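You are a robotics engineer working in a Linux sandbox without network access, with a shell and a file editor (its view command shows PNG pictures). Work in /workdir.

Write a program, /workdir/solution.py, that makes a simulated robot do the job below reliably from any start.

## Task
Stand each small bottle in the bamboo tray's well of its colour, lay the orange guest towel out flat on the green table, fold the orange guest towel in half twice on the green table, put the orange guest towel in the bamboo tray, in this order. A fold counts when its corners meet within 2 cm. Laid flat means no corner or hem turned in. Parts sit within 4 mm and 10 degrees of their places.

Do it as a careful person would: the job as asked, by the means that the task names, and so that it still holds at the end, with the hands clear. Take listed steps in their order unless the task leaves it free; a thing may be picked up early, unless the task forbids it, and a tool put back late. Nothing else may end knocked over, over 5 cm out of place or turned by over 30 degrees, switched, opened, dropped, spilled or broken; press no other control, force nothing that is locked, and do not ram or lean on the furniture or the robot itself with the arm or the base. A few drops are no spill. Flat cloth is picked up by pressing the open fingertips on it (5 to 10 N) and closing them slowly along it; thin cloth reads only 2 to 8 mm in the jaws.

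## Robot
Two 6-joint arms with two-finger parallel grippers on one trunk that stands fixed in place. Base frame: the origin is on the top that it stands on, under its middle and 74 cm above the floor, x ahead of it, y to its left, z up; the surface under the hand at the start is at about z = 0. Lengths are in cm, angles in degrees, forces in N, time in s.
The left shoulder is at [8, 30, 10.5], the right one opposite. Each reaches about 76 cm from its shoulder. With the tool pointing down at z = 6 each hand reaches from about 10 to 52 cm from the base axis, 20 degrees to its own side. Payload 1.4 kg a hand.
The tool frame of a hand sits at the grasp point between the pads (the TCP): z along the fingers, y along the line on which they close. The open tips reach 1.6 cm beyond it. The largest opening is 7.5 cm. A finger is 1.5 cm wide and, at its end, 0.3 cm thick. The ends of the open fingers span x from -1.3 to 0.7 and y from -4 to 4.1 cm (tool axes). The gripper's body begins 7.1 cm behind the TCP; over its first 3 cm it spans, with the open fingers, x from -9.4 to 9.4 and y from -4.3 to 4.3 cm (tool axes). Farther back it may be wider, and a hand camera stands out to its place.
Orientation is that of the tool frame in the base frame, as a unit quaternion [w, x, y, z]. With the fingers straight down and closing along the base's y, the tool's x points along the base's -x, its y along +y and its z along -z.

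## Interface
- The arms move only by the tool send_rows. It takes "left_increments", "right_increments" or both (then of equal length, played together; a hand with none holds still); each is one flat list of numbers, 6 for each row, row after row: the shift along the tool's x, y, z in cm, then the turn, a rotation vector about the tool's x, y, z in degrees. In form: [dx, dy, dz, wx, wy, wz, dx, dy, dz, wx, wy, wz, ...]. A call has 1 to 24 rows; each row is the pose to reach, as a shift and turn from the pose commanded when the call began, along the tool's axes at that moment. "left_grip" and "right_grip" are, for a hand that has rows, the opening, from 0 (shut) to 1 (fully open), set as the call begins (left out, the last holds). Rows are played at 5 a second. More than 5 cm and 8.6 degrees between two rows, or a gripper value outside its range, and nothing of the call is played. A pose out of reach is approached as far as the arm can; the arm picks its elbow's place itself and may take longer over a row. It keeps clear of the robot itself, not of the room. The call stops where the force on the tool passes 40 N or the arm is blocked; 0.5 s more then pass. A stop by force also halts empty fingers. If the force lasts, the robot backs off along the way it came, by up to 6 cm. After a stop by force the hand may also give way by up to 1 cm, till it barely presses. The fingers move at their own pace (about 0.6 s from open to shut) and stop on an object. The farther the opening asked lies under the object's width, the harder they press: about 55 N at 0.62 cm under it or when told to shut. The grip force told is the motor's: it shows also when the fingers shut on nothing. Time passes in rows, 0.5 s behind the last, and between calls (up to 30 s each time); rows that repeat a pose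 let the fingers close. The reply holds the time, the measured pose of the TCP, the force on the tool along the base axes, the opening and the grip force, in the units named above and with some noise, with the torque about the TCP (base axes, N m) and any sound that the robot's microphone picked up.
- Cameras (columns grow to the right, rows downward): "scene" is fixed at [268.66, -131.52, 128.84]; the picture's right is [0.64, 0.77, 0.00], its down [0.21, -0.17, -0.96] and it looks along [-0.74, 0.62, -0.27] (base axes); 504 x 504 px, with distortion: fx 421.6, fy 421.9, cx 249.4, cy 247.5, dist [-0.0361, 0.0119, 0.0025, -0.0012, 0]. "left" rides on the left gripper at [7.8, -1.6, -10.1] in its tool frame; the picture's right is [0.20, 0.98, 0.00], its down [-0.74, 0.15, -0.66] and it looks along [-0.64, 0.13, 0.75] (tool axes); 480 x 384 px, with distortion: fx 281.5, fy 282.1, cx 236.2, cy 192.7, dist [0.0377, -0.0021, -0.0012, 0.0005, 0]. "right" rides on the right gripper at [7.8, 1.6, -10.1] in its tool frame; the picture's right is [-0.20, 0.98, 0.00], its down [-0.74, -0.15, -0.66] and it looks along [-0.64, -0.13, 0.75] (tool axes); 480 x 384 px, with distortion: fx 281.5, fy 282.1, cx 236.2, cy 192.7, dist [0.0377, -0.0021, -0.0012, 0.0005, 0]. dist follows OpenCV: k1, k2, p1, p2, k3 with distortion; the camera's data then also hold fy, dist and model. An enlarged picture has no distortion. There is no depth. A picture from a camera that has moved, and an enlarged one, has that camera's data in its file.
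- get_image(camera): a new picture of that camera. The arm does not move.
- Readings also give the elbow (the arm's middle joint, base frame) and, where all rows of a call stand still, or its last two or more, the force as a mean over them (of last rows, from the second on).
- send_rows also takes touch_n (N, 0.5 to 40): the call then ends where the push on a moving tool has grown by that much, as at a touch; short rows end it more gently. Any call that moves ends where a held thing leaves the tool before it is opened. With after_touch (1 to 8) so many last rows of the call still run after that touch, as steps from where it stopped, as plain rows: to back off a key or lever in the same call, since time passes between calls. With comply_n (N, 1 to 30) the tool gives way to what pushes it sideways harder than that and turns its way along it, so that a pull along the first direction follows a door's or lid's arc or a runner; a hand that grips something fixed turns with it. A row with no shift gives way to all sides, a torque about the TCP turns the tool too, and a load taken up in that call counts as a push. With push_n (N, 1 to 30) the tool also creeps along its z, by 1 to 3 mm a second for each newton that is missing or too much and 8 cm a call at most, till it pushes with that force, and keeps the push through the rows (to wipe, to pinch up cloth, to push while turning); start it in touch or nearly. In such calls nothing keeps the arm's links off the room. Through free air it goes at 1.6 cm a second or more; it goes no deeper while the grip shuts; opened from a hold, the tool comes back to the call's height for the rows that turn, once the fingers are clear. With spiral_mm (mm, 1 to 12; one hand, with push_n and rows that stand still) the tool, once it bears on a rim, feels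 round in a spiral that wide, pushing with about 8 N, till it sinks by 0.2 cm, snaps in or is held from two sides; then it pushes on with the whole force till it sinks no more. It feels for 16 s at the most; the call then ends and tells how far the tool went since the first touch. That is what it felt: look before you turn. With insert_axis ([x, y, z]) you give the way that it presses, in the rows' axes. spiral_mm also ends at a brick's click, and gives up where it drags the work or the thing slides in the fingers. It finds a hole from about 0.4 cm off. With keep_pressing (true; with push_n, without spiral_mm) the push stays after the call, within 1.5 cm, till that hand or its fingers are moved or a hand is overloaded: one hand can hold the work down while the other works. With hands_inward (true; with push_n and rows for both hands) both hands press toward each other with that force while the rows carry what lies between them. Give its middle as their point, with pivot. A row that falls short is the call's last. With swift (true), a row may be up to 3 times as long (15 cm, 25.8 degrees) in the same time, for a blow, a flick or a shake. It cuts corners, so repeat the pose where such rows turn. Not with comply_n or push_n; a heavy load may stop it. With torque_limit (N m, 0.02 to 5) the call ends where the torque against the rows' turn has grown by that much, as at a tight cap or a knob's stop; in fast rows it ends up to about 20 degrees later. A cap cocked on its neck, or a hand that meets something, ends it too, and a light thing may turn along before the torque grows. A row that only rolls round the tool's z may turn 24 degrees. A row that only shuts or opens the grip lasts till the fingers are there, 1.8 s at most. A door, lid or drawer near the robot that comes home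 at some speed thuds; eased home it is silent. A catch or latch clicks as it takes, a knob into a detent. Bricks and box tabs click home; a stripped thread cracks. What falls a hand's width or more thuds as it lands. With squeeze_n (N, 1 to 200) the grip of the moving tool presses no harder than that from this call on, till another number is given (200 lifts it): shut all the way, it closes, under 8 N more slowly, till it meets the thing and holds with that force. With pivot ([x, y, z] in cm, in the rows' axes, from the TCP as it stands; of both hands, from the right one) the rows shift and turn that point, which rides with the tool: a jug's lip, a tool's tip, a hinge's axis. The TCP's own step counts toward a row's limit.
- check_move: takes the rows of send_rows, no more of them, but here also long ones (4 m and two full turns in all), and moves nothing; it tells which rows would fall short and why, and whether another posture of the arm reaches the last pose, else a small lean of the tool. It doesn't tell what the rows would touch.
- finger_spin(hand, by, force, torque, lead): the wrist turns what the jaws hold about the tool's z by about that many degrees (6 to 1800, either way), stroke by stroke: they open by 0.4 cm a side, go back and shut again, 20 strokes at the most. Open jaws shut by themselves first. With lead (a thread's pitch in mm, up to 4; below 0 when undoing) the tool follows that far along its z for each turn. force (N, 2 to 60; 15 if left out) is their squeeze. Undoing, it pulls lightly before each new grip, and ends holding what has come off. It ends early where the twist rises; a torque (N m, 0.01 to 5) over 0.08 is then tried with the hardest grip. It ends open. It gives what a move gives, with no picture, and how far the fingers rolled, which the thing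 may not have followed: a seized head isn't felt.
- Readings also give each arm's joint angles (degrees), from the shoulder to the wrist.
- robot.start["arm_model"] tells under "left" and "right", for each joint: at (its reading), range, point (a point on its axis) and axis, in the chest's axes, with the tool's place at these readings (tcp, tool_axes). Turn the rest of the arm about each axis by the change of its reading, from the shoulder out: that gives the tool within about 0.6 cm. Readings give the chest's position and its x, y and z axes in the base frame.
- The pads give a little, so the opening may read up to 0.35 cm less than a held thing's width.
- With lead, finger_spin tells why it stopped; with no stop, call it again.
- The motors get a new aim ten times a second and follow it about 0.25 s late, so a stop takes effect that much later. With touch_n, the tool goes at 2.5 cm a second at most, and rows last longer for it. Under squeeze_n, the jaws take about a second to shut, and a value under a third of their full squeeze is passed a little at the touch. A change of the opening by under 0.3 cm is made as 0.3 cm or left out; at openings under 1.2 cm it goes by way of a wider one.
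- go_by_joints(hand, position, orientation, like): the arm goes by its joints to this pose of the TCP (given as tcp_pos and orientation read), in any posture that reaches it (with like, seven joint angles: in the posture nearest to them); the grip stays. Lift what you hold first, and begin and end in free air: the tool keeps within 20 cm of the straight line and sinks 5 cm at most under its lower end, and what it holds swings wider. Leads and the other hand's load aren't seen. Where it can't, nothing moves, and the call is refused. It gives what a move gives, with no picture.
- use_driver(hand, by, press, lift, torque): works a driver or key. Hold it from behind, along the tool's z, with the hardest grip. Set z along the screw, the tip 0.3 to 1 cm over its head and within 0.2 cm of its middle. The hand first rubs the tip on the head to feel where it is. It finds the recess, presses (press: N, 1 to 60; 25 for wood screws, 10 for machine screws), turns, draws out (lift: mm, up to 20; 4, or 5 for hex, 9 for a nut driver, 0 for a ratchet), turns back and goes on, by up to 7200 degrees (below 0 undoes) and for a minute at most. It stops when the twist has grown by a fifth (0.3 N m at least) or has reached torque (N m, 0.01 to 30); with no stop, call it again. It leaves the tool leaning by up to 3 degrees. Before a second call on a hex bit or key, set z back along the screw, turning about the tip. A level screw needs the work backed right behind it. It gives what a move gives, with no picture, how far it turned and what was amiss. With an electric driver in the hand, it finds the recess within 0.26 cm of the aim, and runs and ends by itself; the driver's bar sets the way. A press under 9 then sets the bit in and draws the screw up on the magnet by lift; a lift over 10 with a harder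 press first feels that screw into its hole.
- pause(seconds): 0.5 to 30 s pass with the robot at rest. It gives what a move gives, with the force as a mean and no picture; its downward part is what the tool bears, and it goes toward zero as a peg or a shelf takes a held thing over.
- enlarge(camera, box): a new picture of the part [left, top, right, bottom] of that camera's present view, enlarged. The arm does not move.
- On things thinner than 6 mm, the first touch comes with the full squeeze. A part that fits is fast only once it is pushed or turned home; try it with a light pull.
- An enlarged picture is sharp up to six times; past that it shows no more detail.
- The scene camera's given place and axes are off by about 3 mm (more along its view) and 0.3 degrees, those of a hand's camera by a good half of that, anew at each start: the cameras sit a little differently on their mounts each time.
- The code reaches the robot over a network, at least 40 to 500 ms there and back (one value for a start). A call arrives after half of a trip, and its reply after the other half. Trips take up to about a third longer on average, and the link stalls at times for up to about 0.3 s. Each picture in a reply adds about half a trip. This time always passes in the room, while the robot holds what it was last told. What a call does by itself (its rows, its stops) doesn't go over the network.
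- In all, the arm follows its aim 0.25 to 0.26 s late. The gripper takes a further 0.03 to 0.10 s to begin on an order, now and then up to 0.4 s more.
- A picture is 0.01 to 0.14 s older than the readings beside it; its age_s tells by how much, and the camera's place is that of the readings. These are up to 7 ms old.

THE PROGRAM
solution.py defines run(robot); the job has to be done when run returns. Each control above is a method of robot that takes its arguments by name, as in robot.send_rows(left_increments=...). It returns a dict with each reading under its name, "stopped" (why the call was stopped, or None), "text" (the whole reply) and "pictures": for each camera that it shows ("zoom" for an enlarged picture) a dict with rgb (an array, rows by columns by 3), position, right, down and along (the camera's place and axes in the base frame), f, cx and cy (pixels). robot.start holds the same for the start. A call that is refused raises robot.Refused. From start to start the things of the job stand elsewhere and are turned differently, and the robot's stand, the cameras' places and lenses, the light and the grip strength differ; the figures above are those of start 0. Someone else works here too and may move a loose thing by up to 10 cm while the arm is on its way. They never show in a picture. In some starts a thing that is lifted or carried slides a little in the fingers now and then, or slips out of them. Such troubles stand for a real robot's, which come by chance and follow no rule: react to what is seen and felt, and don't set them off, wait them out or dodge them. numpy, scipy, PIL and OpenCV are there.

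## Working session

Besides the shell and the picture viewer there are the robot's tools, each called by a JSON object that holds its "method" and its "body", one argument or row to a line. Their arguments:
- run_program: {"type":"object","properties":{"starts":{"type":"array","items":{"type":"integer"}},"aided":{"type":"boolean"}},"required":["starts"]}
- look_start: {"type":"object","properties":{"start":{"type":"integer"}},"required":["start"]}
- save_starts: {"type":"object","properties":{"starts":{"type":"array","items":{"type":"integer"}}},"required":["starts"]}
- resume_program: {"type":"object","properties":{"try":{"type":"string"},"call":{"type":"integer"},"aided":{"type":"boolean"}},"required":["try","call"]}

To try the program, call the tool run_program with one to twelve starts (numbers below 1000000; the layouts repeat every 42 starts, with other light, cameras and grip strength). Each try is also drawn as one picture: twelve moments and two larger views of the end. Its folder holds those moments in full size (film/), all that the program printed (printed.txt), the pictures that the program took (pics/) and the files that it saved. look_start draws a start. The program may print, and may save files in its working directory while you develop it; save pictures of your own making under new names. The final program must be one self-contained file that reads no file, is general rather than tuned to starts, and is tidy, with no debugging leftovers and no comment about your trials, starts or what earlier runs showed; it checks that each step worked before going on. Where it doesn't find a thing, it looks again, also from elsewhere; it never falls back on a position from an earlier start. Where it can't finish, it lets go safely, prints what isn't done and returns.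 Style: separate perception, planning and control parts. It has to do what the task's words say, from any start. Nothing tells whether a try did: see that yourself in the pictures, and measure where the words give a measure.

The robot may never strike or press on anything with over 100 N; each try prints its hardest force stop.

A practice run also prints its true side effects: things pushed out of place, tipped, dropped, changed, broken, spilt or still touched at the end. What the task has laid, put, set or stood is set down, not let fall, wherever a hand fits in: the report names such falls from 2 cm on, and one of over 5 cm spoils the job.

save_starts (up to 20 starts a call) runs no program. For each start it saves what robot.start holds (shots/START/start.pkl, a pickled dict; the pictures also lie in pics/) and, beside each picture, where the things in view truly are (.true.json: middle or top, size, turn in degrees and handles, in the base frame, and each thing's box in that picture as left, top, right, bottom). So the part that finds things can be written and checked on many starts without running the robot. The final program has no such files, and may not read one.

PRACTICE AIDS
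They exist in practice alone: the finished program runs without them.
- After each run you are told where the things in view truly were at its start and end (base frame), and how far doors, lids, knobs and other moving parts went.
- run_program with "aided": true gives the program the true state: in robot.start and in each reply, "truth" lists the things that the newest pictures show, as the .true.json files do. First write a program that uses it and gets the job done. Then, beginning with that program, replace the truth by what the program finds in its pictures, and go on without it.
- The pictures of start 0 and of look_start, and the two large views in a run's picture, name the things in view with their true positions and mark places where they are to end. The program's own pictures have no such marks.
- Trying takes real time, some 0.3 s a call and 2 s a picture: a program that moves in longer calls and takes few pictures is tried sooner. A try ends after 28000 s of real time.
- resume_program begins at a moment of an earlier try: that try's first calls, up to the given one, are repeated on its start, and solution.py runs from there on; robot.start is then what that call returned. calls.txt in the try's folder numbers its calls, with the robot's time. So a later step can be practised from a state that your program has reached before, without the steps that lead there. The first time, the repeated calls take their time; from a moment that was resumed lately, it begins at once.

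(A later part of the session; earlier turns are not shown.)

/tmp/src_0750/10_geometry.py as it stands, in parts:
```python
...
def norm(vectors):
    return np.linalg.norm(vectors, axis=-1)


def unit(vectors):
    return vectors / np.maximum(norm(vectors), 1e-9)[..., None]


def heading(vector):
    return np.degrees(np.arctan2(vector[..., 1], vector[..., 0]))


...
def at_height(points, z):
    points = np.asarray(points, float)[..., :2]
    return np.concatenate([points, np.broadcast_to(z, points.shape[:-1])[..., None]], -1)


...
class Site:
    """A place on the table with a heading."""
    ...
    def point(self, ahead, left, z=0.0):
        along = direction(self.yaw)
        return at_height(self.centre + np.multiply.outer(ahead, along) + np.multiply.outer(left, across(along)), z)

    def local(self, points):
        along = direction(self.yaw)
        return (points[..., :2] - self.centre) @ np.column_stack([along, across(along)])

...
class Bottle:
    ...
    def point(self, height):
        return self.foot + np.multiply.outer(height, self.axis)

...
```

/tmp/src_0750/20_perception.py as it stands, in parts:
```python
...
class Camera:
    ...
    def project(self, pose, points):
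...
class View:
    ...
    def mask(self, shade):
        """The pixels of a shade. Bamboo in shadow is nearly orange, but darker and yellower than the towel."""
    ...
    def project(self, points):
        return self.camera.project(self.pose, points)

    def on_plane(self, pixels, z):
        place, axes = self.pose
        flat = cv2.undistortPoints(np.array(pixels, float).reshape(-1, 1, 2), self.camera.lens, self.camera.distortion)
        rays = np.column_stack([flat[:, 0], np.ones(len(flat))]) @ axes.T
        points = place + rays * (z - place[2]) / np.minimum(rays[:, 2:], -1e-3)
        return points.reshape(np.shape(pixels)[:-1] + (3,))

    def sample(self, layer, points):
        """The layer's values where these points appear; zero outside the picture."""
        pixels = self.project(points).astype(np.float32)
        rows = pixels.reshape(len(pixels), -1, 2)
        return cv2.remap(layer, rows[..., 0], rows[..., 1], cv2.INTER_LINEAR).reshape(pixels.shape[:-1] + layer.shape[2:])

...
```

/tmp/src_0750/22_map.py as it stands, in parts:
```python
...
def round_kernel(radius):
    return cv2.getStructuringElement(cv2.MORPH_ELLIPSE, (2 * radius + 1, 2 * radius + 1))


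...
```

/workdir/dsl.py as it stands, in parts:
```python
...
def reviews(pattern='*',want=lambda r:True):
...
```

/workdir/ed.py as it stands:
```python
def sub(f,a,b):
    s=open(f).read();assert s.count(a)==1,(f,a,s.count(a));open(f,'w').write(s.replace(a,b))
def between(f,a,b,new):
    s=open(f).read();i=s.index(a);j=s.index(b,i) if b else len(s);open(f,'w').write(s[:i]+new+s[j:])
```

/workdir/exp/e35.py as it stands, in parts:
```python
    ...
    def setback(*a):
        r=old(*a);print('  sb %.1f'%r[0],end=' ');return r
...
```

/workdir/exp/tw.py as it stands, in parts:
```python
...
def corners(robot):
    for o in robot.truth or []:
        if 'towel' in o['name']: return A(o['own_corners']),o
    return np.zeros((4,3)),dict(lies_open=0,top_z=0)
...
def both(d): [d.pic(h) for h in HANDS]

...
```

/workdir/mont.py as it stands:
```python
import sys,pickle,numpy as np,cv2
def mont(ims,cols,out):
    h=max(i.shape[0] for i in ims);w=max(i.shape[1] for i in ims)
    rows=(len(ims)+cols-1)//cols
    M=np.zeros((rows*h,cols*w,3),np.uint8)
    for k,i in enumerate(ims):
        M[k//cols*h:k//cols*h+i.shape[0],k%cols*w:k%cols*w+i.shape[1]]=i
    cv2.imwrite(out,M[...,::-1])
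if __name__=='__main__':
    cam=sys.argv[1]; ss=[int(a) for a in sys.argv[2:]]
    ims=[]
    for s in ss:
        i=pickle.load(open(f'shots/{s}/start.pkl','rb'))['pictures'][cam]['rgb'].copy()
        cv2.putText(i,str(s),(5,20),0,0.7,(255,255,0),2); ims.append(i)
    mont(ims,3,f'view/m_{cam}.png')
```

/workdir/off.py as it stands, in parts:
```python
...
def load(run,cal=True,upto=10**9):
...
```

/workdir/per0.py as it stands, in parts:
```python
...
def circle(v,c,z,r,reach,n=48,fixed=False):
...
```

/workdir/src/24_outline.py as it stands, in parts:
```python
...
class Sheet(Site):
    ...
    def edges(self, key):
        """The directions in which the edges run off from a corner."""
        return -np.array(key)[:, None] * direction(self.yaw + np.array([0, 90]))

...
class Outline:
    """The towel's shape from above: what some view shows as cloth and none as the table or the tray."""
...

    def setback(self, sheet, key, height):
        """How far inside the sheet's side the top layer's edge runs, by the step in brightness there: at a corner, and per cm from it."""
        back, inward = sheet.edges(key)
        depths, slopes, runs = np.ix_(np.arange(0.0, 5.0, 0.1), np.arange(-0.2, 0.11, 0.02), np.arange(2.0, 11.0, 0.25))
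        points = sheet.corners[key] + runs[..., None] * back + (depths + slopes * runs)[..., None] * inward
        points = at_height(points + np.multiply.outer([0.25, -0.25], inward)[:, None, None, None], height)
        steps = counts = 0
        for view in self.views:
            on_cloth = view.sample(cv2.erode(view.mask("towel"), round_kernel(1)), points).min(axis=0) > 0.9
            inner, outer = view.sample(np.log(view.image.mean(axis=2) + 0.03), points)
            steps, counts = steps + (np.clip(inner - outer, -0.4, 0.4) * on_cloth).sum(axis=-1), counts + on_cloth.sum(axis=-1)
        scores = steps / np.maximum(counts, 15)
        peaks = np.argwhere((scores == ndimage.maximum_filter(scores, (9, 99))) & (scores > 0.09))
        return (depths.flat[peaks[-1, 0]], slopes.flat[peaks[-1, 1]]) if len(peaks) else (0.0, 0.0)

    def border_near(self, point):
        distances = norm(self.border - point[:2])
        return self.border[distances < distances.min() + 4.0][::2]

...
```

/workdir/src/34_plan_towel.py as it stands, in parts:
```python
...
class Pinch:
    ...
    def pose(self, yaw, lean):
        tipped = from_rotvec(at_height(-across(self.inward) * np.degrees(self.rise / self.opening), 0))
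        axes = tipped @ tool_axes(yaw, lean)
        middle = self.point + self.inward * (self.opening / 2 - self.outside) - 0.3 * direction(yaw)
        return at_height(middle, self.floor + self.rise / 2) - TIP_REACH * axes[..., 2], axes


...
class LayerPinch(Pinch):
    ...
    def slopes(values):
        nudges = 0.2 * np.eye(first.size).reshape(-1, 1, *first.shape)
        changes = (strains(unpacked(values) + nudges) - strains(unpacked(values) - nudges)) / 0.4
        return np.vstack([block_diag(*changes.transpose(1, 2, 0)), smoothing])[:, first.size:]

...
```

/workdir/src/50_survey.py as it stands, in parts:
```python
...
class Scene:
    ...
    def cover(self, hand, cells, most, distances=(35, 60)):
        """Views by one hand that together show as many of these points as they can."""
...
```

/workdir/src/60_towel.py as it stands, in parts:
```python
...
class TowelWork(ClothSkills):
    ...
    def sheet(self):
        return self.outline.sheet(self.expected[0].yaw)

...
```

{"method": "resume_program", "body": {
  "try": "055_start51",
  "call": 281,
  "aided": true
}}

```text
start 51: the program ran to its end; ended at 782 s after 106 calls; force stops 0; side effects: none; picture: runs/071_start51/film.png
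truly, at the start (base frame, cm): bamboo tray middle [31.1, 35.1, 1.3], turned 87.0 degrees; small hand cream bottle middle [34.0, -29.3, 4.3], turned 82.0 degrees; small bath foam bottle middle [42.3, -36.8, 4.3], turned 82.0 degrees; small shower gel bottle middle [40.1, -30.2, 4.3], turned 82.0 degrees; small pillow mist bottle middle [36.1, -35.9, 4.3], turned 82.0 degrees; orange guest towel middle [40.5, -7.4, 2.0], its own corners [[37.7, -16.3, 0.3], [45.3, -4.3, 0.3], [49.2, 0.9, 2.8], [32.4, -15.0, 0.3]], 27% lying open; green table top [28.0, -5.0, 0.0], turned 90.0 degrees; bamboo tray top [33.8, 35.0, 0.6], turned 87.0 degrees; small grey tray middle [36.6, -32.8, 0.7], turned 82.0 degrees; sugar lumps carton middle [25.4, 33.9, -25.0], turned 90.0 degrees; butter shortbread carton middle [17.8, 33.9, -25.0], turned 90.0 degrees
truly, at the end (base frame, cm): bamboo tray middle [31.1, 35.1, 1.3], turned 87.0 degrees; small hand cream bottle middle [34.0, -29.3, 4.3], turned 82.0 degrees; small bath foam bottle middle [42.3, -36.8, 4.3], turned 82.0 degrees; small shower gel bottle middle [40.1, -30.2, 4.3], turned 82.0 degrees; small sun lotion bottle middle [30.0, -35.0, 4.3], turned 82.0 degrees; small pillow mist bottle middle [36.1, -35.9, 4.3], turned 82.0 degrees; orange guest towel middle [36.7, -7.9, 1.2], its own corners [[48.4, -8.9, 0.3], [48.8, -9.8, 0.8], [49.1, -10.2, 1.4], [48.7, -9.1, 2.8]], 27% lying open; green table top [28.0, -5.0, 0.0], turned 90.0 degrees; bamboo tray top [33.8, 35.0, 0.6], turned 87.0 degrees; small grey tray middle [36.6, -32.8, 0.7], turned 82.0 degrees; sugar lumps carton middle [25.4, 33.9, -25.0], turned 90.0 degrees; butter shortbread carton middle [17.8, 33.9, -25.0], turned 90.0 degrees
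 n14 t608 S2>2 0.52 sz [21.3 28.3] rag 0.4 at [31. -2.] 28 off (-0.0 -0.9) (0.2 -1.3) d 1.3
variant {'run': 4, 'way': ((-1, 0, 7), (1, 0.3, 5), (2.5, 0.3, 2), (2.5, 0.3, 0.4))}
  fold 0 STOPPED 27 stopped in row 3 (right hand): the held thing left the tool; the commanded pose is now the
w 0.41 0.78  n52 t676 S2>3 0.28 sz [22.6 14.7] rag 0.5 at [35. -7.] 26 off (0.0 -0.9) (0.3 -1.5) (0.0 0.3) d 1.8
  packet n54 BR (10.3 -6.1) TR (0.0 -0.9) TL (0.3 -1.5) BL (0.0 0.3) z 0.3 0.8 1.3 2.1 top 3.7 d 1.8
w 0.26  yaw 26 sb 2.2  nip True n79 BR (10.2 -6.1) TR (-0.0 -1.0) TL (0.2 -1.5) BL (1.0 0.3) z 0.3 0.8 1.3 2.2 top 3.4 d 2.0
w 0.26  yaw 24 sb 1.2  nip True n106 BR (10.6 -6.1) TR (-0.0 -1.0) TL (0.1 -1.5) BL (0.2 -0.3) z 0.3 0.8 1.4 2.8 top 3.5 d 1.5
```

```bash
cd /workdir && for r in 060 061 062; do echo == $r; cut -c1-170 runs/${r}_start51/printed.txt; done; for r in 069 070 071; do python3 - <<EOF
import pickle,numpy as np
np.set_printoptions(precision=1,suppress=True,linewidth=190)
st,log=pickle.load(open('runs/${r}_start51/log.pkl','rb'));last=None
y=np.radians(26);R=np.array([[np.cos(y),-np.sin(y)],[np.sin(y),np.cos(y)]])
for h,v in log:
    o=[o for o in v['truth'] or [] if 'towel' in o['name']]
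    if o and v['n']>45:
        C=np.array(o[0]['own_corners'])
        if last is None or np.abs(C-last).max()>.15: print('$r',v['n'],*(C[:,:2]@R))
        last=C
EOF
done
```

```text
== 060
 n11 t694 S3>3 0.28 sz [22.6 14.6] rag 0.4 at [35. -7.] 28 off (-0.0 -0.9) (0.8 -1.0) (0.6 0.9) d 1.9
  packet n13 BR (10.1 -6.6) TR (-0.0 -0.9) TL (0.8 -1.0) BL (0.6 0.9) z 0.3 0.8 1.3 2.0 top 3.8 d 1.9
   pressed (-1.6 2.0 1.1) TR (-0.1 -0.8 0.5) TL (0.8 -1.0 1.1) BL (0.8 1.1 2.4) w 3.8 BR [10.2 -6.5]
   shut (-1.7 1.8 1.4) TR (-0.3 -0.2 0.4) TL (0.6 0.3 0.9) BL (0.5 1.6 3.4) w 0.72 BR [10.2 -5.3]
   lifted (-1.4 1.7 3.1) TR (0.0 0.7 1.6) TL (0.9 0.6 2.3) BL (0.7 1.8 5.0) w 0.61 BR [10.  -4.9]
   pulled (-1.3 0.9 2.9) TR (0.2 0.2 1.2) TL (0.9 0.1 2.0) BL (0.7 1.2 4.8) w 0.64 BR [ 9.9 -5.3]
  nipped n34 BR (10.1 -5.4) TR (0.0 -1.7) TL (0.7 -1.8) BL (1.2 -0.2) z 0.3 0.3 0.8 2.4 top 3.8 d 2.0
== 061
  packet n4 BR (9.7 -6.5) TR (-0.0 -0.9) TL (0.8 -1.0) BL (0.6 0.9) z 0.3 0.8 1.3 2.0 top 3.8 d 1.9
variant 1
   pressed (-1.6 2.1 1.3) TR (-0.0 -0.9 0.8) TL (0.8 -1.0 1.5) BL (0.9 1.2 2.6) w 3.8 BR [ 9.7 -6.4]
   shut (-1.1 4.4 1.4) TR (-0.1 -0.8 0.8) TL (0.8 -1.1 1.4) BL (0.3 4.6 4.1) w 0.55 BR [ 9.3 -7.3]
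   lifted (-1.1 4.5 3.3) TR (-0.1 -1.0 0.8) TL (0.7 -1.2 1.3) BL (0.2 4.8 5.9) w 0.55 BR [ 9.3 -7.3]
   pulled (-1.2 3.4 3.2) TR (-0.2 -0.9 0.8) TL (0.7 -1.2 1.3) BL (0.1 3.9 5.8) w 0.55 BR [ 9.3 -8.2]
  nipped n25 BR (9.3 -8.2) TR (-0.2 -0.9) TL (0.7 -1.2) BL (0.9 0.6) z 0.3 0.8 1.3 2.0 top 3.8 d 1.8
== 062
  packet n4 BR (9.7 -6.5) TR (-0.0 -0.9) TL (0.8 -1.0) BL (0.6 0.9) z 0.3 0.8 1.3 2.0 top 3.8 d 1.9
variant 0
   pressed (-1.6 2.0 1.5) TR (-0.0 -0.9 0.9) TL (0.8 -1.0 1.6) BL (0.9 1.2 2.5) w 3.77 BR [ 9.7 -6.4]
   shut (-1.6 3.4 1.3) TR (-0.0 -0.9 0.9) TL (0.9 -0.9 1.7) BL (-1.6 3.6 3.1) w 0.26 BR [ 9.6 -6.6]
   lifted (-1.5 3.8 3.2) TR (-0.2 -0.9 0.8) TL (0.8 -1.1 1.4) BL (-1.6 4.1 4.9) w 0.26 BR [ 9.7 -6.7]
   pulled (-1.2 3.0 3.1) TR (-0.2 -0.9 0.8) TL (0.7 -1.2 1.4) BL (-1.3 3.5 4.8) w 0.26 BR [ 9.3 -7.9]
  nipped n25 BR (9.3 -7.9) TR (-0.2 -0.9) TL (0.7 -1.2) BL (1.1 0.6) z 0.3 0.8 1.3 2.4 top 3.9 d 2.0
069 49 [ 38.6 -27.7] [ 38.6 -28.6] [ 38.5 -29.6] [ 38.6 -27.2]
069 75 [ 38.8 -28.3] [ 38.8 -29. ] [ 38.8 -30. ] [ 38.5 -28. ]
069 102 [ 38.9 -28.6] [ 38.8 -29.4] [ 38.7 -30.3] [ 38.3 -28.8]
070 48 [ 38.6 -27.6] [ 38.6 -28.5] [ 38.6 -29.6] [ 38.2 -26.9]
070 74 [ 38.5 -28.5] [ 38.4 -29.4] [ 38.4 -30.4] [ 38.2 -28.7]
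070 99 [ 38.3 -29. ] [ 38.3 -30. ] [ 38. -31.] [ 38.4 -29.3]
071 48 [ 38.7 -28. ] [ 38.7 -28.9] [ 39.  -29.5] [ 38.8 -27.7]
071 74 [ 38.9 -28.6] [ 38.9 -29.5] [ 39.1 -30.1] [ 39.9 -28.3]
071 101 [ 39.6 -29.2] [ 39.6 -30.2] [ 39.7 -30.7] [ 39.8 -29.5]
```

```bash
cd /workdir && cat off.py; cat ds.py | head -40; cat t72.py; ls ds | tr '\n' ' '
```

```text
import sys,pickle,time,glob,re,os
_src=''.join(open(f).read() for f in sorted(glob.glob('/workdir/src/[0-9]*.py')))
exec(_src,globals())
np.set_printoptions(precision=2,suppress=True,linewidth=170)
from mont import mont
def load(run,cal=True,upto=10**9):
    start,log=pickle.load(open(f'/workdir/runs/{run}/log.pkl','rb'));arms={h:Arm(h,start) for h in HANDS};cams={h:Camera(arms[h],start['pictures'][h]) for h in HANDS}
    V=[]
    for h,r in log:
        v=View(cams[h],r['pictures'][h]);v.n=r.get('n',0);v.truth=r.get('truth');v.rgb=r['pictures'][h]['rgb'];V.append(v)
    L=None
    f=f'/workdir/runs/{run}/state.pkl'
    if os.path.exists(f):
        st=pickle.load(open(f,'rb'))
        for h in HANDS: arms[h].set_errors(st['errors'][h])
        L=st
    elif cal:
        S=[s for v in V if v.n<=upto for s in sight_landmarks(v)];L,e=calibrate(list(arms.values()),S)
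    return arms,V,L
def u8(v): return (np.clip(v.image,0,1)*255).astype(np.uint8)
"""builds ds/RUN.pkl: the pictures of each towel review with the truth. ds.py run..."""
import sys,pickle,re,os,glob,numpy as np
os.makedirs('ds',exist_ok=True)
for run in sys.argv[1:]:
    run=os.path.basename(run.rstrip('/'))
    if not os.path.exists(f'runs/{run}/trace.pkl'): continue
    txt=open(f'runs/{run}/printed.txt').read()
    revs=[(int(a),int(b),int(c)) for a,b,c in re.findall(r' n(\d+) t\d+ S(\d)>(\d)',txt)]
    if not revs: continue
    start,log=pickle.load(open(f'runs/{run}/log.pkl','rb'));st=pickle.load(open(f'runs/{run}/state.pkl','rb'));T=pickle.load(open(f'runs/{run}/trace.pkl','rb'))
    m=re.search(r'bottles done (\d+)',txt);n0=int(m[1]) if m else 0
    first=min(int(f[-7:-4]) if f[-8]=='_' else int(f[-8:-4]) for f in glob.glob(f'runs/{run}/pics/o_*.png'))
    grips=[t[0] for t in T if min(t[2].get('left_grip',1),t[2].get('right_grip',1))<.9]
    out=[dict(n=first,was=-1,now=0,views=[(h,r) for h,r in log if n0<r['n']<=first][-2:])];prev=first
    for n,a,b in revs:
        lo=max([g for g in grips if g<n]+[prev]);prev=n
        out.append(dict(n=n,was=a,now=b,views=[(h,r) for h,r in log if lo<r['n']<=n]))
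    site=re.search(r'site \[(.*)\] (-?\d+)',txt)
    pickle.dump(dict(start={k:v for k,v in start.items() if k!='truth'},state=st,table=[(h,r) for h,r in log if n0<r['n']<=first],reviews=out,site=(np.array(site[1].split(),float),float(site[2]))),open(f'ds/{run}.pkl','wb'))
    print(run,[(r['n'],r['was'],r['now'],len(r['views'])) for r in out])
from dsl import *
E={2:[],3:[],4:[]}
for r in reviews(sys.argv[1],lambda r:r['now']>=2 and r['was']>0):
    now=r['now'];o=Outline(r['V'],r['table'],2 if now==2 else 4);C=r['C']
    S=o.sheet(heading(r['tray'].along) if now==4 else r['site'].yaw if r['was']==1 else 25);key=(1,1) if now==2 else (1,-1)
    d,s=o.setback(S,key,{2:1.2,3:2.2,4:2.8}[now]);L=(C[:,:2]-S.corners[key])@S.edges(key).T
    i=np.argsort(C[:,2]+10*(S.local(C)[:,1]>0)*(now==2));E[now].append(d-L[i[3],1])
    if now==2 or abs(E[now][-1])>.45: print(r['run'],r['was'],now,'true',L[i[2:] if now==2 else i,1].round(1),'%.1f %.2f'%(d,s))
for k,e in E.items(): print(k,len(e),np.percentile(e,[5,25,50,75,95]).round(2))
053_start0.pkl 053_start11.pkl 053_start16.pkl 053_start22.pkl 053_start28.pkl 053_start32.pkl 053_start37.pkl 053_start39.pkl 053_start4.pkl 053_start7.pkl 054_start47.pkl 054_start48.pkl 054_start51.pkl 054_start52.pkl 054_start54.pkl 054_start55.pkl 054_start57.pkl 054_start60.pkl 054_start61.pkl 054_start63.pkl 054_start70.pkl 054_start74.pkl 055_start55.pkl 055_start74.pkl 064_start47.pkl 064_start48.pkl 064_start51.pkl 064_start52.pkl 064_start54.pkl 064_start55.pkl 064_start57.pkl 064_start60.pkl 064_start61.pkl 064_start63.pkl 064_start70.pkl 064_start74.pkl 
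```

```bash
cd /workdir && export OMP_NUM_THREADS=1 && python3 ds.py runs/065_start{65,66,67,72,75,76,77,78,82,83} >/dev/null && cat > t78.py <<'EOF'
from dsl import *
ims=[]
for r in reviews('065*',lambda r:r['now']>=3 and r['was']>0):
    now=r['now'];o=Outline(r['V'],r['table'],4);C=r['C']
    S=o.sheet(heading(r['tray'].along) if now==4 else 25);top={3:2.1,4:2.7}[now]
    i=np.argsort(C[:,2]);F=Site(S.corners[1,-1],S.yaw);ppc=14
    a,b=np.mgrid[2:-9:-1/ppc,7:-2:-1/ppc];row=[]
    for v in r['V'][:2]:
        im=np.ascontiguousarray((np.clip(v.sample(v.image,at_height(F.point(a.ravel(),b.ravel())[:,:2].reshape(a.shape+(2,)),top)),0,1)*255).astype(np.uint8))
        for j,c in zip(i,[(0,0,0),(0,0,255),(0,255,255),(255,255,255)]):
            L=F.local(v.on_plane(v.project(C[j]),top));cv2.circle(im,(int((7-L[1])*ppc),int((2-L[0])*ppc)),2,c,-1)
        row.append(im)
    im=np.hstack(row);cv2.putText(im,f"{r['run'][9:]} {now} sb{o.setback(S,(1,-1),top+.1)[0]:.1f}/{F.local(C[i[3]])[1]:.1f} z{C[i[3],2]}",(3,12),0,.4,(255,255,255),1);ims.append(im)
print(len(ims),ims[0].shape)
while len(ims)%6: ims.append(ims[0]*0)
cv2.imwrite('view/t78.png',np.vstack([np.hstack(ims[i:i+6]) for i in range(0,len(ims),6)])[...,::-1])
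EOF
python3 t78.py
```

```text
47 (154, 252, 3)
```

View /workdir/view/t78.png

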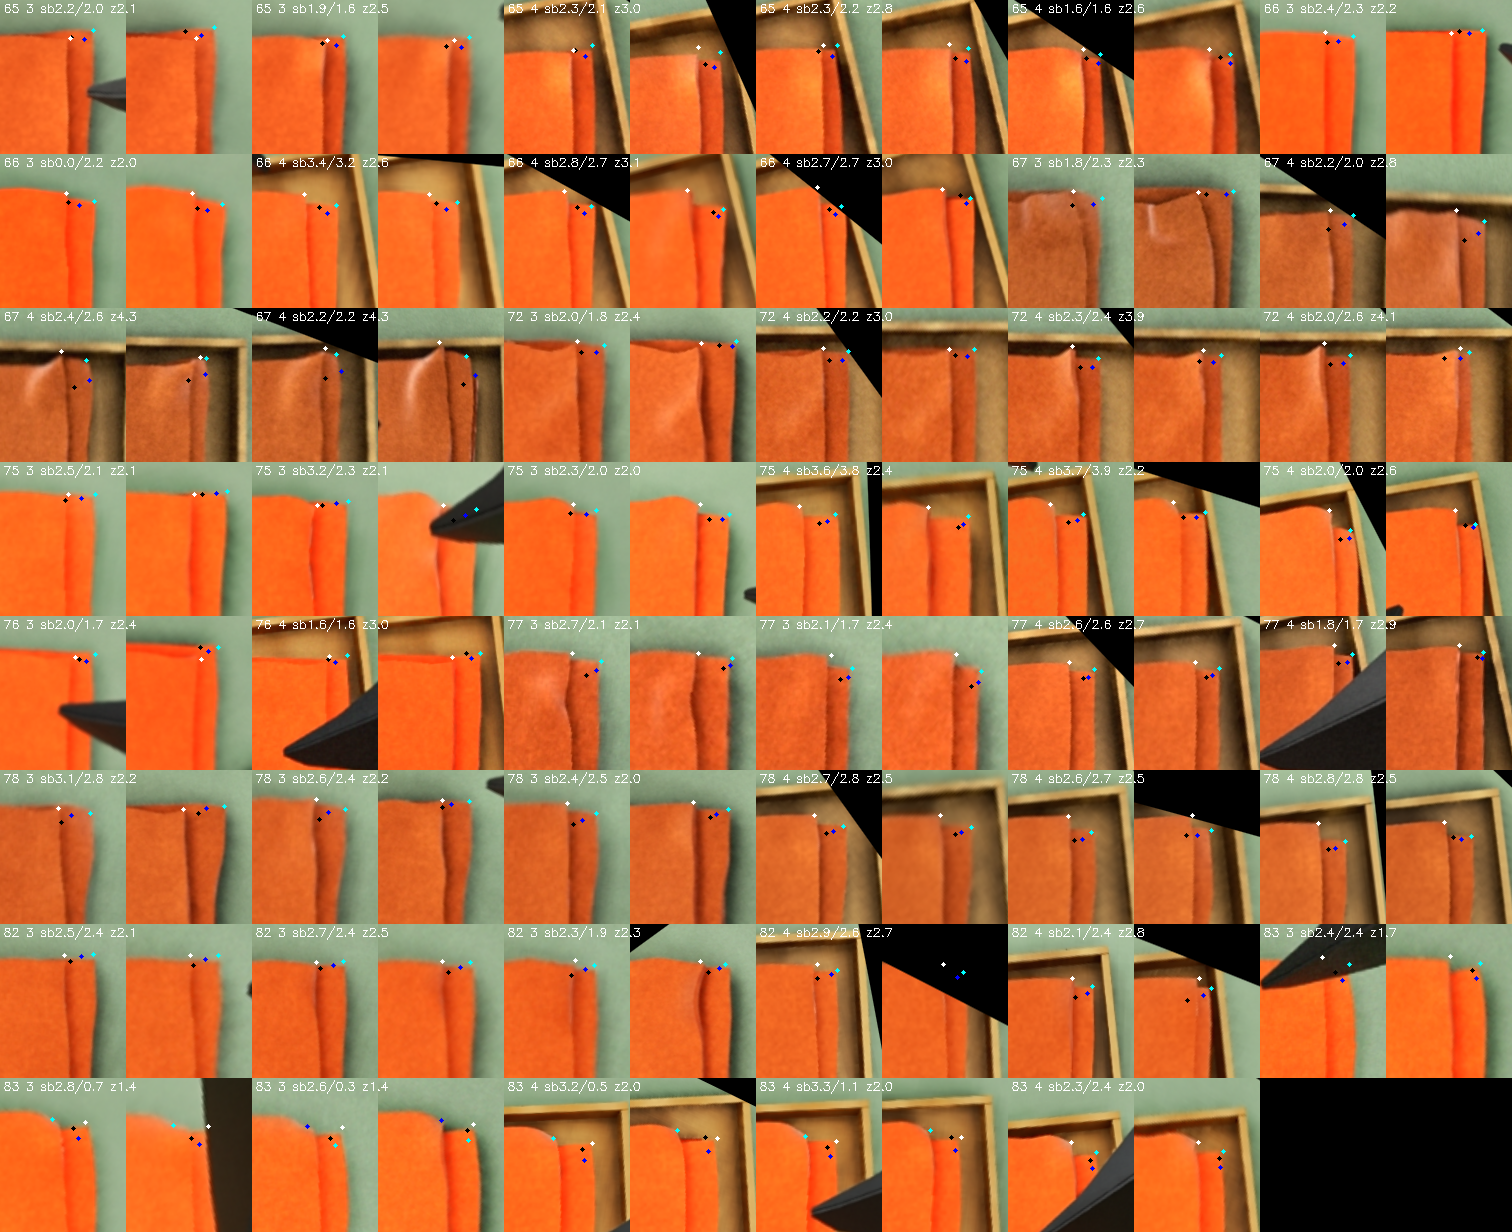

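```bash
cd /workdir && export OMP_NUM_THREADS=1 && cat > t79.py <<'EOF'
from dsl import *
import copy
D=[];ids={}
for r in reviews('06[45]*',lambda r:r['was']>=0 and r['now']>=1):
    now=r['now'];C=r['C']
    if now==1:
        o=np.argsort(C[:,0]);near,far=o[:2],o[2:];near=near[np.argsort(C[near,1])];far=far[np.argsort(C[far,1])];ids[r['run']]=[far[0],near[0],near[1],far[1]];continue
    if r['was']==0 or r['run'] not in ids: continue
    o=Outline(r['V'],r['table'],2 if now==2 else 4)
    S=o.sheet(heading(r['tray'].along) if now==4 else r['site'].yaw if r['was']==1 else 25);key=(1,1) if now==2 else (1,-1)
    top={2:1.2,3:2.2,4:2.8}[now];E=S.edges(key);L=np.column_stack([(C[ids[r['run']],:2]-S.corners[key])@E.T,C[ids[r['run']],2]])
    runs,depths=np.meshgrid(np.arange(-3,14,.125),np.arange(-3,7,.05),indexing='ij');P=S.corners[key]+runs[...,None]*E[0]+depths[...,None]*E[1]
    V=[]
    for v in r['V']:
        V.append(dict(cam=np.append((v.pose[0][:2]-S.corners[key])@E.T,v.pose[0][2]),im=v.sample(v.image,at_height(P,top)).astype(np.float16),mask=v.sample(v.mask('towel'),at_height(P,top)).astype(np.float16),lit=v.sample(v.lit,at_height(P,top)).astype(np.float16)))
    D.append(dict(run=r['run'],was=r['was'],now=now,L=L,top=top,V=V,sb=o.setback(S,key,top),border=(o.border[~o.is_hidden]-S.corners[key])@E.T))
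pickle.dump(D,open('/tmp/sb.pkl','wb'));print(len(D))
EOF
python3 t79.py && cat > t80.py <<'EOF'
import pickle,numpy as np
np.set_printoptions(precision=2,suppress=True,linewidth=170)
D=pickle.load(open('/tmp/sb.pkl','rb'))
for now in (2,3,4):
    E=[]
    for d in D:
        if d['now']!=now: continue
        L=d['L'];B=d['border'];sb,sl=d['sb']
        top,low=(L[2],L[3]) if now==2 else (L[3],L[1:3][L[1:3,1].argmin()])
        near=(B[:,0]>1.0)&(B[:,0]<4)&(B[:,1]<3)
        loc=np.median(B[near,1]) if near.any() else 0
        E.append([sb-top[1],0-low[1],loc-low[1],sb-(top[1]-low[1]),sb-loc-(top[1]-low[1]),top[1]-low[1]])
    E=np.array(E);print(now,len(E));print(np.percentile(E,[5,25,50,75,95],axis=0).T)
EOF
python3 t80.py
```

```text
98
2 37
[[-1.2  -0.69 -0.23 -0.09  0.17]
 [-0.5  -0.27 -0.11  0.03  0.3 ]
 [-0.32 -0.14 -0.05  0.11  0.31]
 [-1.08 -0.69 -0.14  0.07  0.34]
 [-1.22 -0.57 -0.2  -0.02  0.14]
 [ 0.81  1.05  1.4   1.76  2.65]]
3 28
[[-0.47  0.05  0.21  0.35  0.56]
 [-0.37 -0.28 -0.08  0.13  0.3 ]
 [-0.19 -0.04  0.08  0.24  0.34]
 [-0.51  0.17  0.32  0.41  0.72]
 [-0.69 -0.08  0.18  0.27  0.51]
 [ 1.42  1.84  2.17  2.31  2.53]]
4 33
[[-0.25 -0.1  -0.01  0.11  0.37]
 [-1.08 -0.8  -0.56 -0.31 -0.09]
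 [-0.82 -0.44 -0.28 -0.05  0.57]
 [ 0.08  0.3   0.58  0.81  1.21]
 [-0.65  0.06  0.27  0.48  1.  ]
 [ 1.34  1.66  1.98  2.22  2.9 ]]
```

```bash
cd /workdir && export OMP_NUM_THREADS=1 && cat > t80.py <<'EOF'
import pickle,numpy as np,cv2
from scipy import ndimage
np.set_printoptions(precision=2,suppress=True,linewidth=170)
D=pickle.load(open('/tmp/sb.pkl','rb'))
def samp(v,layer,run,depth,z,top):
    c=v['cam'];k=(c[2]-top)/(c[2]-z);r=c[0]+(run-c[0])*k;d=c[1]+(depth-c[1])*k;r,d=np.broadcast_arrays(r,d)
    return ndimage.map_coordinates(layer,[(r+3)/.125,(d+3)/.05],order=1)
def measure(d,chan,r0,r1,thr,dz,drop):
    top=d['top'];depths,slopes,runs=np.ix_(np.arange(0,5,.1),np.arange(-.2,.11,.02),np.arange(r0,r1,.25));steps=counts=0;cover=[]
    ticks=np.arange(-2,3,.1)
    for v in d['V']:
        im=v['im'].astype(np.float32);m=v['mask'].astype(np.float32);g=np.log((im.mean(2) if chan=='m' else im[...,1] if chan=='g' else im[...,1:].mean(2))+.03);e=cv2.erode(m,np.ones((3,5),np.uint8))
        on=np.minimum(*(samp(v,e,runs,depths+slopes*runs+s,top,top) for s in (.25,-.25)))>.9
        a,b=(samp(v,g,runs,depths+slopes*runs+s,top,top) for s in (.25,-.25))
        steps=steps+(np.clip(a-b,-.4,.4)*on).sum(-1);counts=counts+on.sum(-1)
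        rr=np.arange(1.5,3.6,.25)[:,None]
        cover.append(samp(v,m+1-v['lit'].astype(np.float32),rr,ticks,top-dz,top))
    sc=steps/np.maximum(counts,15);pk=np.argwhere((sc==ndimage.maximum_filter(sc,(9,99)))&(sc>max(thr,drop*sc.max())))
    sb,sl=(depths.flat[pk[-1,0]],slopes.flat[pk[-1,1]]) if len(pk) else (0,0)
    out=3-.1*np.median(np.min(cover,0).sum(1))
    return sb,sl,out,sc.max()
if __name__=='__main__':
  for args in [('m',2,11,.09,.7,0),('g',2,11,.09,.7,0),('g',1,8,.09,.7,0),('g',1,6,.09,.4,0),('m',1,6,.06,1.0,.4),('g',1,6,.09,.7,.4)]:
    print(args)
    for now in (2,3,4):
        E=[]
        for d in D:
            if d['now']!=now: continue
            L=d['L'];top,low=(L[2],L[3]) if now==2 else (L[3],L[1:3][L[1:3,1].argmin()]);sb,sl,out,s=measure(d,*args)
            E.append([sb-top[1],out-low[1],sb-out-(top[1]-low[1]),s])
        print(' ',now,*np.percentile(np.array(E),[0,10,50,90,100],axis=0).T)
EOF
python3 t80.py
```

```text
('m', 2, 11, 0.09, 0.7, 0)
  2 [-1.39 -1.08 -0.23  0.08  1.4 ] [-0.5  -0.38 -0.15  0.12  0.28] [-1.23 -0.9  -0.06  0.21  1.55] [0.02 0.11 0.25 0.37 0.4 ]
  3 [-2.24 -0.22  0.21  0.4   0.87] [-0.22 -0.03  0.17  0.42  0.46] [-2.51 -0.38  0.01  0.3   0.53] [0.06 0.18 0.27 0.39 0.4 ]
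  4 [-0.59 -0.2  -0.01  0.26  0.65] [-0.98 -0.41 -0.02  0.46  2.03] [-1.95 -0.72 -0.    0.43  1.38] [0.12 0.17 0.28 0.4  0.4 ]
('g', 2, 11, 0.09, 0.7, 0)
  2 [-1.16 -0.95 -0.22  0.11  1.4 ] [-0.5  -0.38 -0.15  0.12  0.28] [-1.18 -0.79 -0.08  0.27  1.55] [0.02 0.26 0.34 0.4  0.4 ]
  3 [-0.55 -0.16  0.24  0.4   0.67] [-0.22 -0.03  0.17  0.42  0.46] [-1.   -0.27  0.03  0.31  0.4 ] [0.25 0.33 0.38 0.4  0.4 ]
  4 [-0.29 -0.19 -0.01  0.32  1.95] [-0.98 -0.41 -0.02  0.46  2.03] [-2.15 -0.59  0.02  0.67  1.98] [0.2  0.23 0.39 0.4  0.4 ]
('g', 1, 8, 0.09, 0.7, 0)
  2 [-1.11 -0.93 -0.23  0.15  0.27] [-0.5  -0.38 -0.15  0.12  0.28] [-1.08 -0.76 -0.06  0.28  0.44] [0.07 0.26 0.35 0.4  0.4 ]
  3 [-0.42 -0.05  0.24  0.4   0.48] [-0.22 -0.03  0.17  0.42  0.46] [-0.5  -0.27 -0.01  0.26  0.5 ] [0.24 0.31 0.37 0.4  0.4 ]
  4 [-0.16 -0.13  0.11  0.37  0.65] [-0.98 -0.41 -0.02  0.46  2.03] [-1.95 -0.55  0.1   0.45  1.38] [0.21 0.24 0.38 0.4  0.4 ]
('g', 1, 6, 0.09, 0.4, 0)
  2 [-1.06 -0.82 -0.23  0.09  0.17] [-0.38 -0.3  -0.06  0.21  0.5 ] [-1.15 -0.84 -0.24  0.17  0.42] [0.07 0.27 0.35 0.4  0.4 ]
  3 [-0.42  0.01  0.2   0.38  0.51] [-0.13  0.01  0.25  0.5   0.58] [-0.43 -0.28 -0.11  0.18  0.43] [0.23 0.31 0.37 0.4  0.4 ]
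  4 [-0.2  -0.13  0.1   0.43  0.85] [-0.96 -0.4   0.15  1.15  2.22] [-1.91 -1.1   0.    0.47  1.59] [0.19 0.22 0.34 0.4  0.4 ]
('m', 1, 6, 0.06, 1.0, 0.4)
  2 [-1.39 -0.97 -0.26 -0.01  0.17] [-0.6  -0.5  -0.18  0.08  0.2 ] [-1.22 -0.81 -0.08  0.27  0.48] [0.05 0.12 0.25 0.38 0.4 ]
  3 [-0.22 -0.04  0.2   0.39  0.51] [-0.33 -0.08  0.12  0.34  0.4 ] [-0.22 -0.14  0.1   0.3   0.57] [0.07 0.16 0.27 0.39 0.39]
  4 [-0.1  -0.05  0.14  0.41  0.85] [-1.   -0.46 -0.07  0.32  2.05] [-1.48 -0.17  0.17  0.55  1.51] [0.11 0.17 0.28 0.39 0.4 ]
('g', 1, 6, 0.09, 0.7, 0.4)
  2 [-1.06 -0.82 -0.23  0.09  0.17] [-0.5  -0.38 -0.15  0.12  0.28] [-1.08 -0.76 -0.13  0.2   0.44] [0.07 0.27 0.35 0.4  0.4 ]
  3 [-0.42  0.01  0.2   0.38  0.51] [-0.22 -0.03  0.17  0.42  0.46] [-0.3  -0.21 -0.05  0.24  0.5 ] [0.23 0.31 0.37 0.4  0.4 ]
  4 [-0.2  -0.13  0.1   0.43  0.85] [-0.98 -0.41 -0.02  0.46  2.03] [-1.65 -0.41  0.1   0.52  1.58] [0.19 0.22 0.34 0.4  0.4 ]
```

```bash
cd /workdir && export OMP_NUM_THREADS=1 && cat > t81.py <<'EOF'
from t80 import *
def outer(d,r0,r1,dz,mode):
    top=d['top'];depths=np.arange(-2,2.5,.1)[:,None];runs=np.arange(r0,r1,.25);res=[];tot=0
    for v in d['V']:
        im=v['im'].astype(np.float32);m=v['mask'].astype(np.float32);g=np.log(im[...,0]+.03)-np.log(im[...,1]+.03)
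        a,b=(samp(v,g,runs,depths+s,top-dz,top) for s in (.2,-.2));on=samp(v,m,runs,depths+.2,top-dz,top)*(samp(v,im.max(2),runs,depths-.2,top-dz,top)>0)
        sc=((a-b)*on).mean(1);tot=tot+sc
        if sc.max()>.2: res.append(depths[sc.argmax(),0])
    return depths[np.argmax(tot),0] if mode=='sum' or not res else np.max(res) if mode=='max' else np.mean(res)
M=[measure(d,'g',1,8,.09,.7,0)[0] for d in D]
for args in [(1,4,.7,'sum'),(1,4,.7,'mean'),(1,4,.7,'max'),(.5,3,.7,'sum'),(1,4,1.0,'sum')]:
    print(args)
    for now in (2,3,4):
        E=[]
        for d,sb in zip(D,M):
            if d['now']!=now: continue
            L=d['L'];top,low=(L[2],L[3]) if now==2 else (L[3],L[1:3][L[1:3,1].argmin()]);out=outer(d,*args)
            E.append([out-low[1],sb-out-(top[1]-low[1])])
        print(' ',now,*np.percentile(np.array(E),[0,10,50,90,100],axis=0).T)
EOF
python3 t81.py
```

```text
(1, 4, 0.7, 'sum')
  2 [-0.53 -0.46 -0.17  0.07  0.15] [-0.9  -0.68 -0.    0.31  0.46]
  3 [-0.32 -0.17  0.04  0.29  0.36] [-0.31 -0.13  0.12  0.35  0.57]
  4 [-0.86 -0.33 -0.01  0.24  0.39] [-0.45 -0.2   0.11  0.42  1.51]
(1, 4, 0.7, 'mean')
  2 [-0.53 -0.47 -0.2   0.06  0.15] [-0.9  -0.68  0.03  0.33  0.44]
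  3 [-0.32 -0.2   0.07  0.29  0.36] [-0.36 -0.1   0.15  0.42  0.64]
  4 [-0.92 -0.25 -0.01  0.23  0.73] [-0.61 -0.14  0.11  0.44  1.  ]
(1, 4, 0.7, 'max')
  2 [-0.53 -0.41 -0.17  0.08  0.25] [-1.1  -0.78 -0.01  0.3   0.44]
  3 [-0.32 -0.08  0.14  0.34  0.46] [-0.51 -0.16  0.06  0.32  0.57]
  4 [-0.92 -0.21  0.    0.29  1.68] [-1.56 -0.27  0.11  0.4   1.  ]
(0.5, 3, 0.7, 'sum')
  2 [-0.53 -0.45 -0.17  0.07  0.15] [-0.9  -0.72 -0.01  0.3   0.44]
  3 [-0.38 -0.15  0.08  0.34  1.04] [-0.79 -0.16  0.12  0.32  0.68]
  4 [-1.02 -0.32  0.    0.36  1.69] [-1.55 -0.35  0.11  0.41  1.1 ]
(1, 4, 1.0, 'sum')
  2 [-0.63 -0.56 -0.28 -0.01  0.11] [-0.8  -0.64  0.09  0.42  0.49]
  3 [-0.42 -0.22  0.03  0.24  0.28] [-0.31 -0.03  0.17  0.42  0.67]
  4 [-0.86 -0.33 -0.07  0.17  0.29] [-0.35 -0.08  0.16  0.49  1.51]
```

```bash
cd /workdir && export OMP_NUM_THREADS=1 && rm -rf /tmp/src_1005 && cp -r src /tmp/src_1005 && python3 - <<'EOF'
from ed import *
between('src/24_outline.py','    def setback(self, sheet, key, height):','    def border_near(self, point):','''    def step_across(self, lines, inward, colours, on_cloth):
        """The mean rise in a mix of the colours' logarithms across lines of points; `on_cloth` tells on which sides there is cloth."""
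        points, steps, counts = np.stack([lines + at_height(by * inward, 0) for by in (0.25, -0.25)]), 0, 0
        for view in self.views:
            cloth = view.sample(cv2.erode(view.mask("towel"), round_kernel(1)), points[:on_cloth]).min(axis=0) > 0.9
            inner, outer = view.sample(np.log(view.image + 0.03) @ np.float32(colours), points)
            steps, counts = steps + (np.clip(inner - outer, -0.8, 0.8) * cloth).sum(axis=-1), counts + cloth.sum(axis=-1)
        return steps / np.maximum(counts, lines.shape[-2] / 2)

    def rim(self, start, end, inward, height):
        """How far inward of a short line the cloth begins, by its redness."""
        depths = np.arange(-2.0, 2.5, 0.1)
        lines = at_height(np.linspace(start, end, 10) + depths[:, None, None] * inward, height)
        return depths[self.step_across(lines, inward, (1, -1, 0), 1).argmax()]

    def top_layer(self, sheet, key, height):
        """The top layer's edge at a corner, by the shadow beside it: its end, its direction, and its offset (back, in) from those below."""
        tip, (back, inward) = sheet.corners[key], sheet.edges(key)
        depths, slopes, runs = np.ix_(np.arange(0.0, 5.0, 0.1), np.arange(-0.2, 0.11, 0.02), np.arange(1.0, 8.0, 0.25))
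        lines = at_height(tip + runs[..., None] * back + (depths + slopes * runs)[..., None] * inward, height)
        scores = np.minimum(self.step_across(lines, inward, (0, 1, 0), 2), 9)
        peaks = np.argwhere((scores == ndimage.maximum_filter(scores, (9, 99))) & (scores > max(0.1, 0.4 * scores.max())))
        if not len(peaks):
            return tip, back, np.zeros(2)
        end = tip + depths.flat[peaks[-1, 0]] * inward
        side = tip + self.rim(tip + back, tip + 4 * back, inward, height - 0.7) * inward
        upper = self.rim(end + 0.3 * inward, end + 1.8 * inward, back, height)
        lower = self.rim(side + 0.3 * inward, (side + end) / 2, back, height - 0.7)
        return end + upper * back, unit(back + slopes.flat[peaks[-1, 1]] * inward), np.array([upper - lower, (end - side) @ inward])

''')
EOF
cat > t82.py <<'EOF'
from dsl import *
E={2:[],3:[],4:[]};ids={}
for r in reviews(sys.argv[1],lambda r:r['was']>=0 and r['now']>=1):
    now=r['now'];C=r['C']
    if now==1:
        o=np.argsort(C[:,0]);near,far=o[:2],o[2:];near=near[np.argsort(C[near,1])];far=far[np.argsort(C[far,1])];ids[r['run']]=[far[0],near[0],near[1],far[1]];continue
    if r['was']==0 or r['run'] not in ids: continue
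    o=Outline(r['V'],r['table'],2 if now==2 else 4)
    S=o.sheet(heading(r['tray'].along) if now==4 else r['site'].yaw if r['was']==1 else 25);key=(1,1) if now==2 else (1,-1)
    P=C[ids[r['run']],:2];top,low=(P[2],P[3]) if now==2 else (P[3],P[2]);ed=S.edges(key)
    end,along,off=o.top_layer(S,key,{2:1.2,3:2.2,4:2.8}[now]);true=(top-low)@ed.T;D=norm(true) if now==2 else norm(P[:,None]-P).max()
    E[now].append([*(end-top)@ed.T,*(off-true),norm(off)-D])
    if abs(E[now][-1][-1])>.5: print(r['run'],r['was'],now,'true',true.round(1),'seen',off.round(1),'d %.1f'%D)
for k,e in E.items(): print(k,len(e));print(np.percentile(e,[0,10,50,90,100],axis=0).T.round(2))
EOF
python3 t82.py '06[45]*'
```

```text
064_start47 2 3 true [-0.3  2. ] seen [-0.3  2.7] d 2.2
064_start51 3 4 true [0.2 0.8] seen [-0.8  2.4] d 4.7
064_start60 2 3 true [-1.2  1.2] seen [-1.4  1.8] d 2.8
064_start61 3 4 true [0.3 1.3] seen [-0.3  1.7] d 3.1
064_start63 2 3 true [0.2 2.2] seen [0.3 2.9] d 2.2
065_start65 4 4 true [-0.1  1.4] seen [-0.4  2. ] d 1.4
065_start66 4 4 true [-0.8  1.9] seen [-0.6  2.5] d 2.1
065_start67 1 2 true [0.1 2.5] seen [-0.6  1.8] d 2.5
065_start67 2 2 true [0.2 2.4] seen [-0.4  1.7] d 2.4
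065_start72 1 2 true [-0.   1.9] seen [-0.5  1.1] d 1.9
065_start72 2 2 true [0.  1.8] seen [-0.6  1. ] d 1.8
065_start75 4 4 true [-0.6  2.5] seen [0.5 1.7] d 2.6
065_start78 4 4 true [-1.   2.1] seen [3.5 2.2] d 2.3
065_start82 3 3 true [0.4 2. ] seen [0.  2.6] d 2.1
065_start82 3 3 true [0.1 1.5] seen [-0.2  2.2] d 1.5
065_start82 4 4 true [-0.2  1.4] seen [-1.7  1.2] d 1.4
065_start83 2 2 true [0.2 0.7] seen [0. 0.] d 0.7
065_start83 4 4 true [-0.7  1.8] seen [3.2 1.7] d 2.3
2 37
[[-1.24 -0.57 -0.04  0.16  0.38]
 [-1.06 -0.89 -0.13  0.07  0.27]
 [-0.9  -0.65 -0.05  0.25  0.36]
 [-0.84 -0.7   0.11  0.32  0.42]
 [-0.73 -0.63  0.08  0.32  0.45]]
3 28
[[-1.21 -0.55 -0.18  0.18  0.43]
 [-0.42 -0.05  0.25  0.46  0.58]
 [-1.08 -0.78 -0.22 -0.    0.1 ]
 [-0.21 -0.03  0.23  0.63  0.68]
 [-0.51 -0.05  0.18  0.51  0.68]]
4 33
[[-1.44 -1.12 -0.3   0.03  1.06]
 [-1.29 -0.11  0.12  0.29  0.65]
 [-1.53 -1.14 -0.33  0.19  4.47]
 [-0.77 -0.14  0.26  0.61  1.81]
 [-2.14  0.    0.26  0.6   1.87]]
```

```bash
cd /workdir && export OMP_NUM_THREADS=1 && python3 - <<'EOF'
from ed import *
between('src/24_outline.py','    def step_across(self','    def border_near(self, point):','''    def step_across(self, lines, inward, colours, cloth_sides):
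        """The mean rise in a mix of the colours' logarithms across lines that have cloth on their inner side, or on both."""
        points, steps, counts = np.stack([lines + at_height(by * inward, 0) for by in (0.22, -0.22)]), 0, 0
        for view in self.views:
            cloth = view.sample(cv2.erode(view.mask("towel"), round_kernel(cloth_sides - 1)), points[:cloth_sides]).min(axis=0) > 0.9
            inner, outer = view.sample(np.log(view.image + 0.03) @ np.float32(colours), points)
            steps, counts = steps + (np.tanh(inner - outer) * cloth).sum(axis=-1), counts + cloth.sum(axis=-1)
        return steps / np.maximum(counts, lines.shape[-2])

    def top_edge(self, sheet, key, height):
        """The top layer's edge at a corner, by the shadow beside it: its end, its direction, and how far the layers below stick out."""
        tip, (back, inward) = sheet.corners[key], sheet.edges(key)
        depths, slopes, runs = np.ix_(np.arange(-2.0, 5.0, 0.1), np.arange(-0.2, 0.11, 0.02), np.arange(1.0, 8.0, 0.25))
        lines = tip + runs[..., None] * back + (depths + slopes * runs)[..., None] * inward
        side = self.step_across(at_height(lines[:, 10, :12], height - 0.7), inward, (1, -1, 0), 1).argmax()
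        scores = self.step_across(at_height(lines, height), inward, (0, 1, 0), 2)
        peaks = np.argwhere((scores == ndimage.maximum_filter(scores, (9, 99))) & (scores > max(0.1, 0.4 * scores.max())))
        depth, slope = peaks[-1] if len(peaks) else (side, 10)
        return tip + depths.flat[depth] * inward, unit(back + slopes.flat[slope] * inward), depths.flat[depth] - depths.flat[side]

''')
sub('t82.py','end,along,off=o.top_layer(','end,along,off=o.top_edge(')
sub('t82.py','E[now].append([*(end-top)@ed.T,*(off-true),norm(off)-D])','E[now].append([*(end-top)@ed.T,off-true[1],off-D])')
sub('t82.py','abs(E[now][-1][-1])>.5','abs(E[now][-1][-2])>.5')
EOF
python3 t82.py '06[45]*'
```

```text
064_start47 2 3 true [-0.3  2. ] seen 2.7 d 2.2
064_start51 3 4 true [0.2 0.8] seen 2.3 d 4.7
064_start54 1 2 true [0.1 2.8] seen 2.1 d 2.8
064_start54 3 4 true [-0.4  2.7] seen 4.4 d 4.4
064_start57 1 2 true [-0.5  1.8] seen 1.2 d 1.8
064_start60 2 3 true [-1.2  1.2] seen 1.8 d 2.8
064_start63 2 3 true [0.2 2.2] seen 2.9 d 2.2
065_start66 4 4 true [-0.8  1.9] seen 2.5 d 2.1
065_start67 1 2 true [0.1 2.5] seen 1.8 d 2.5
065_start67 2 2 true [0.2 2.4] seen 1.7 d 2.4
065_start67 4 4 true [0.5 1.4] seen 2.1 d 2.1
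065_start72 1 2 true [-0.   1.9] seen 1.0 d 1.9
065_start72 2 2 true [0.  1.8] seen 1.1 d 1.8
065_start77 2 3 true [-0.1  2.3] seen 3.2 d 2.3
065_start82 3 3 true [0.1 1.5] seen 2.2 d 1.5
065_start83 2 2 true [0.2 0.7] seen 0.0 d 0.7
2 37
[[-1.24 -0.59 -0.08  0.15  0.3 ]
 [-1.06 -0.9  -0.23  0.01  0.27]
 [-0.9  -0.7   0.01  0.24  0.36]
 [-0.9  -0.71 -0.11  0.18  0.25]]
3 28
[[-1.2  -1.08 -0.71 -0.22 -0.12]
 [-0.42 -0.05  0.23  0.42  1.18]
 [-0.21 -0.07  0.23  0.66  0.9 ]
 [-0.99 -0.21  0.15  0.54  0.9 ]]
4 33
[[-2.26 -1.93 -1.31 -0.81 -0.19]
 [-0.4  -0.15  0.08  0.29  0.65]
 [-0.29 -0.11  0.15  0.57  1.71]
 [-2.37 -0.36  0.02  0.27  0.44]]
```

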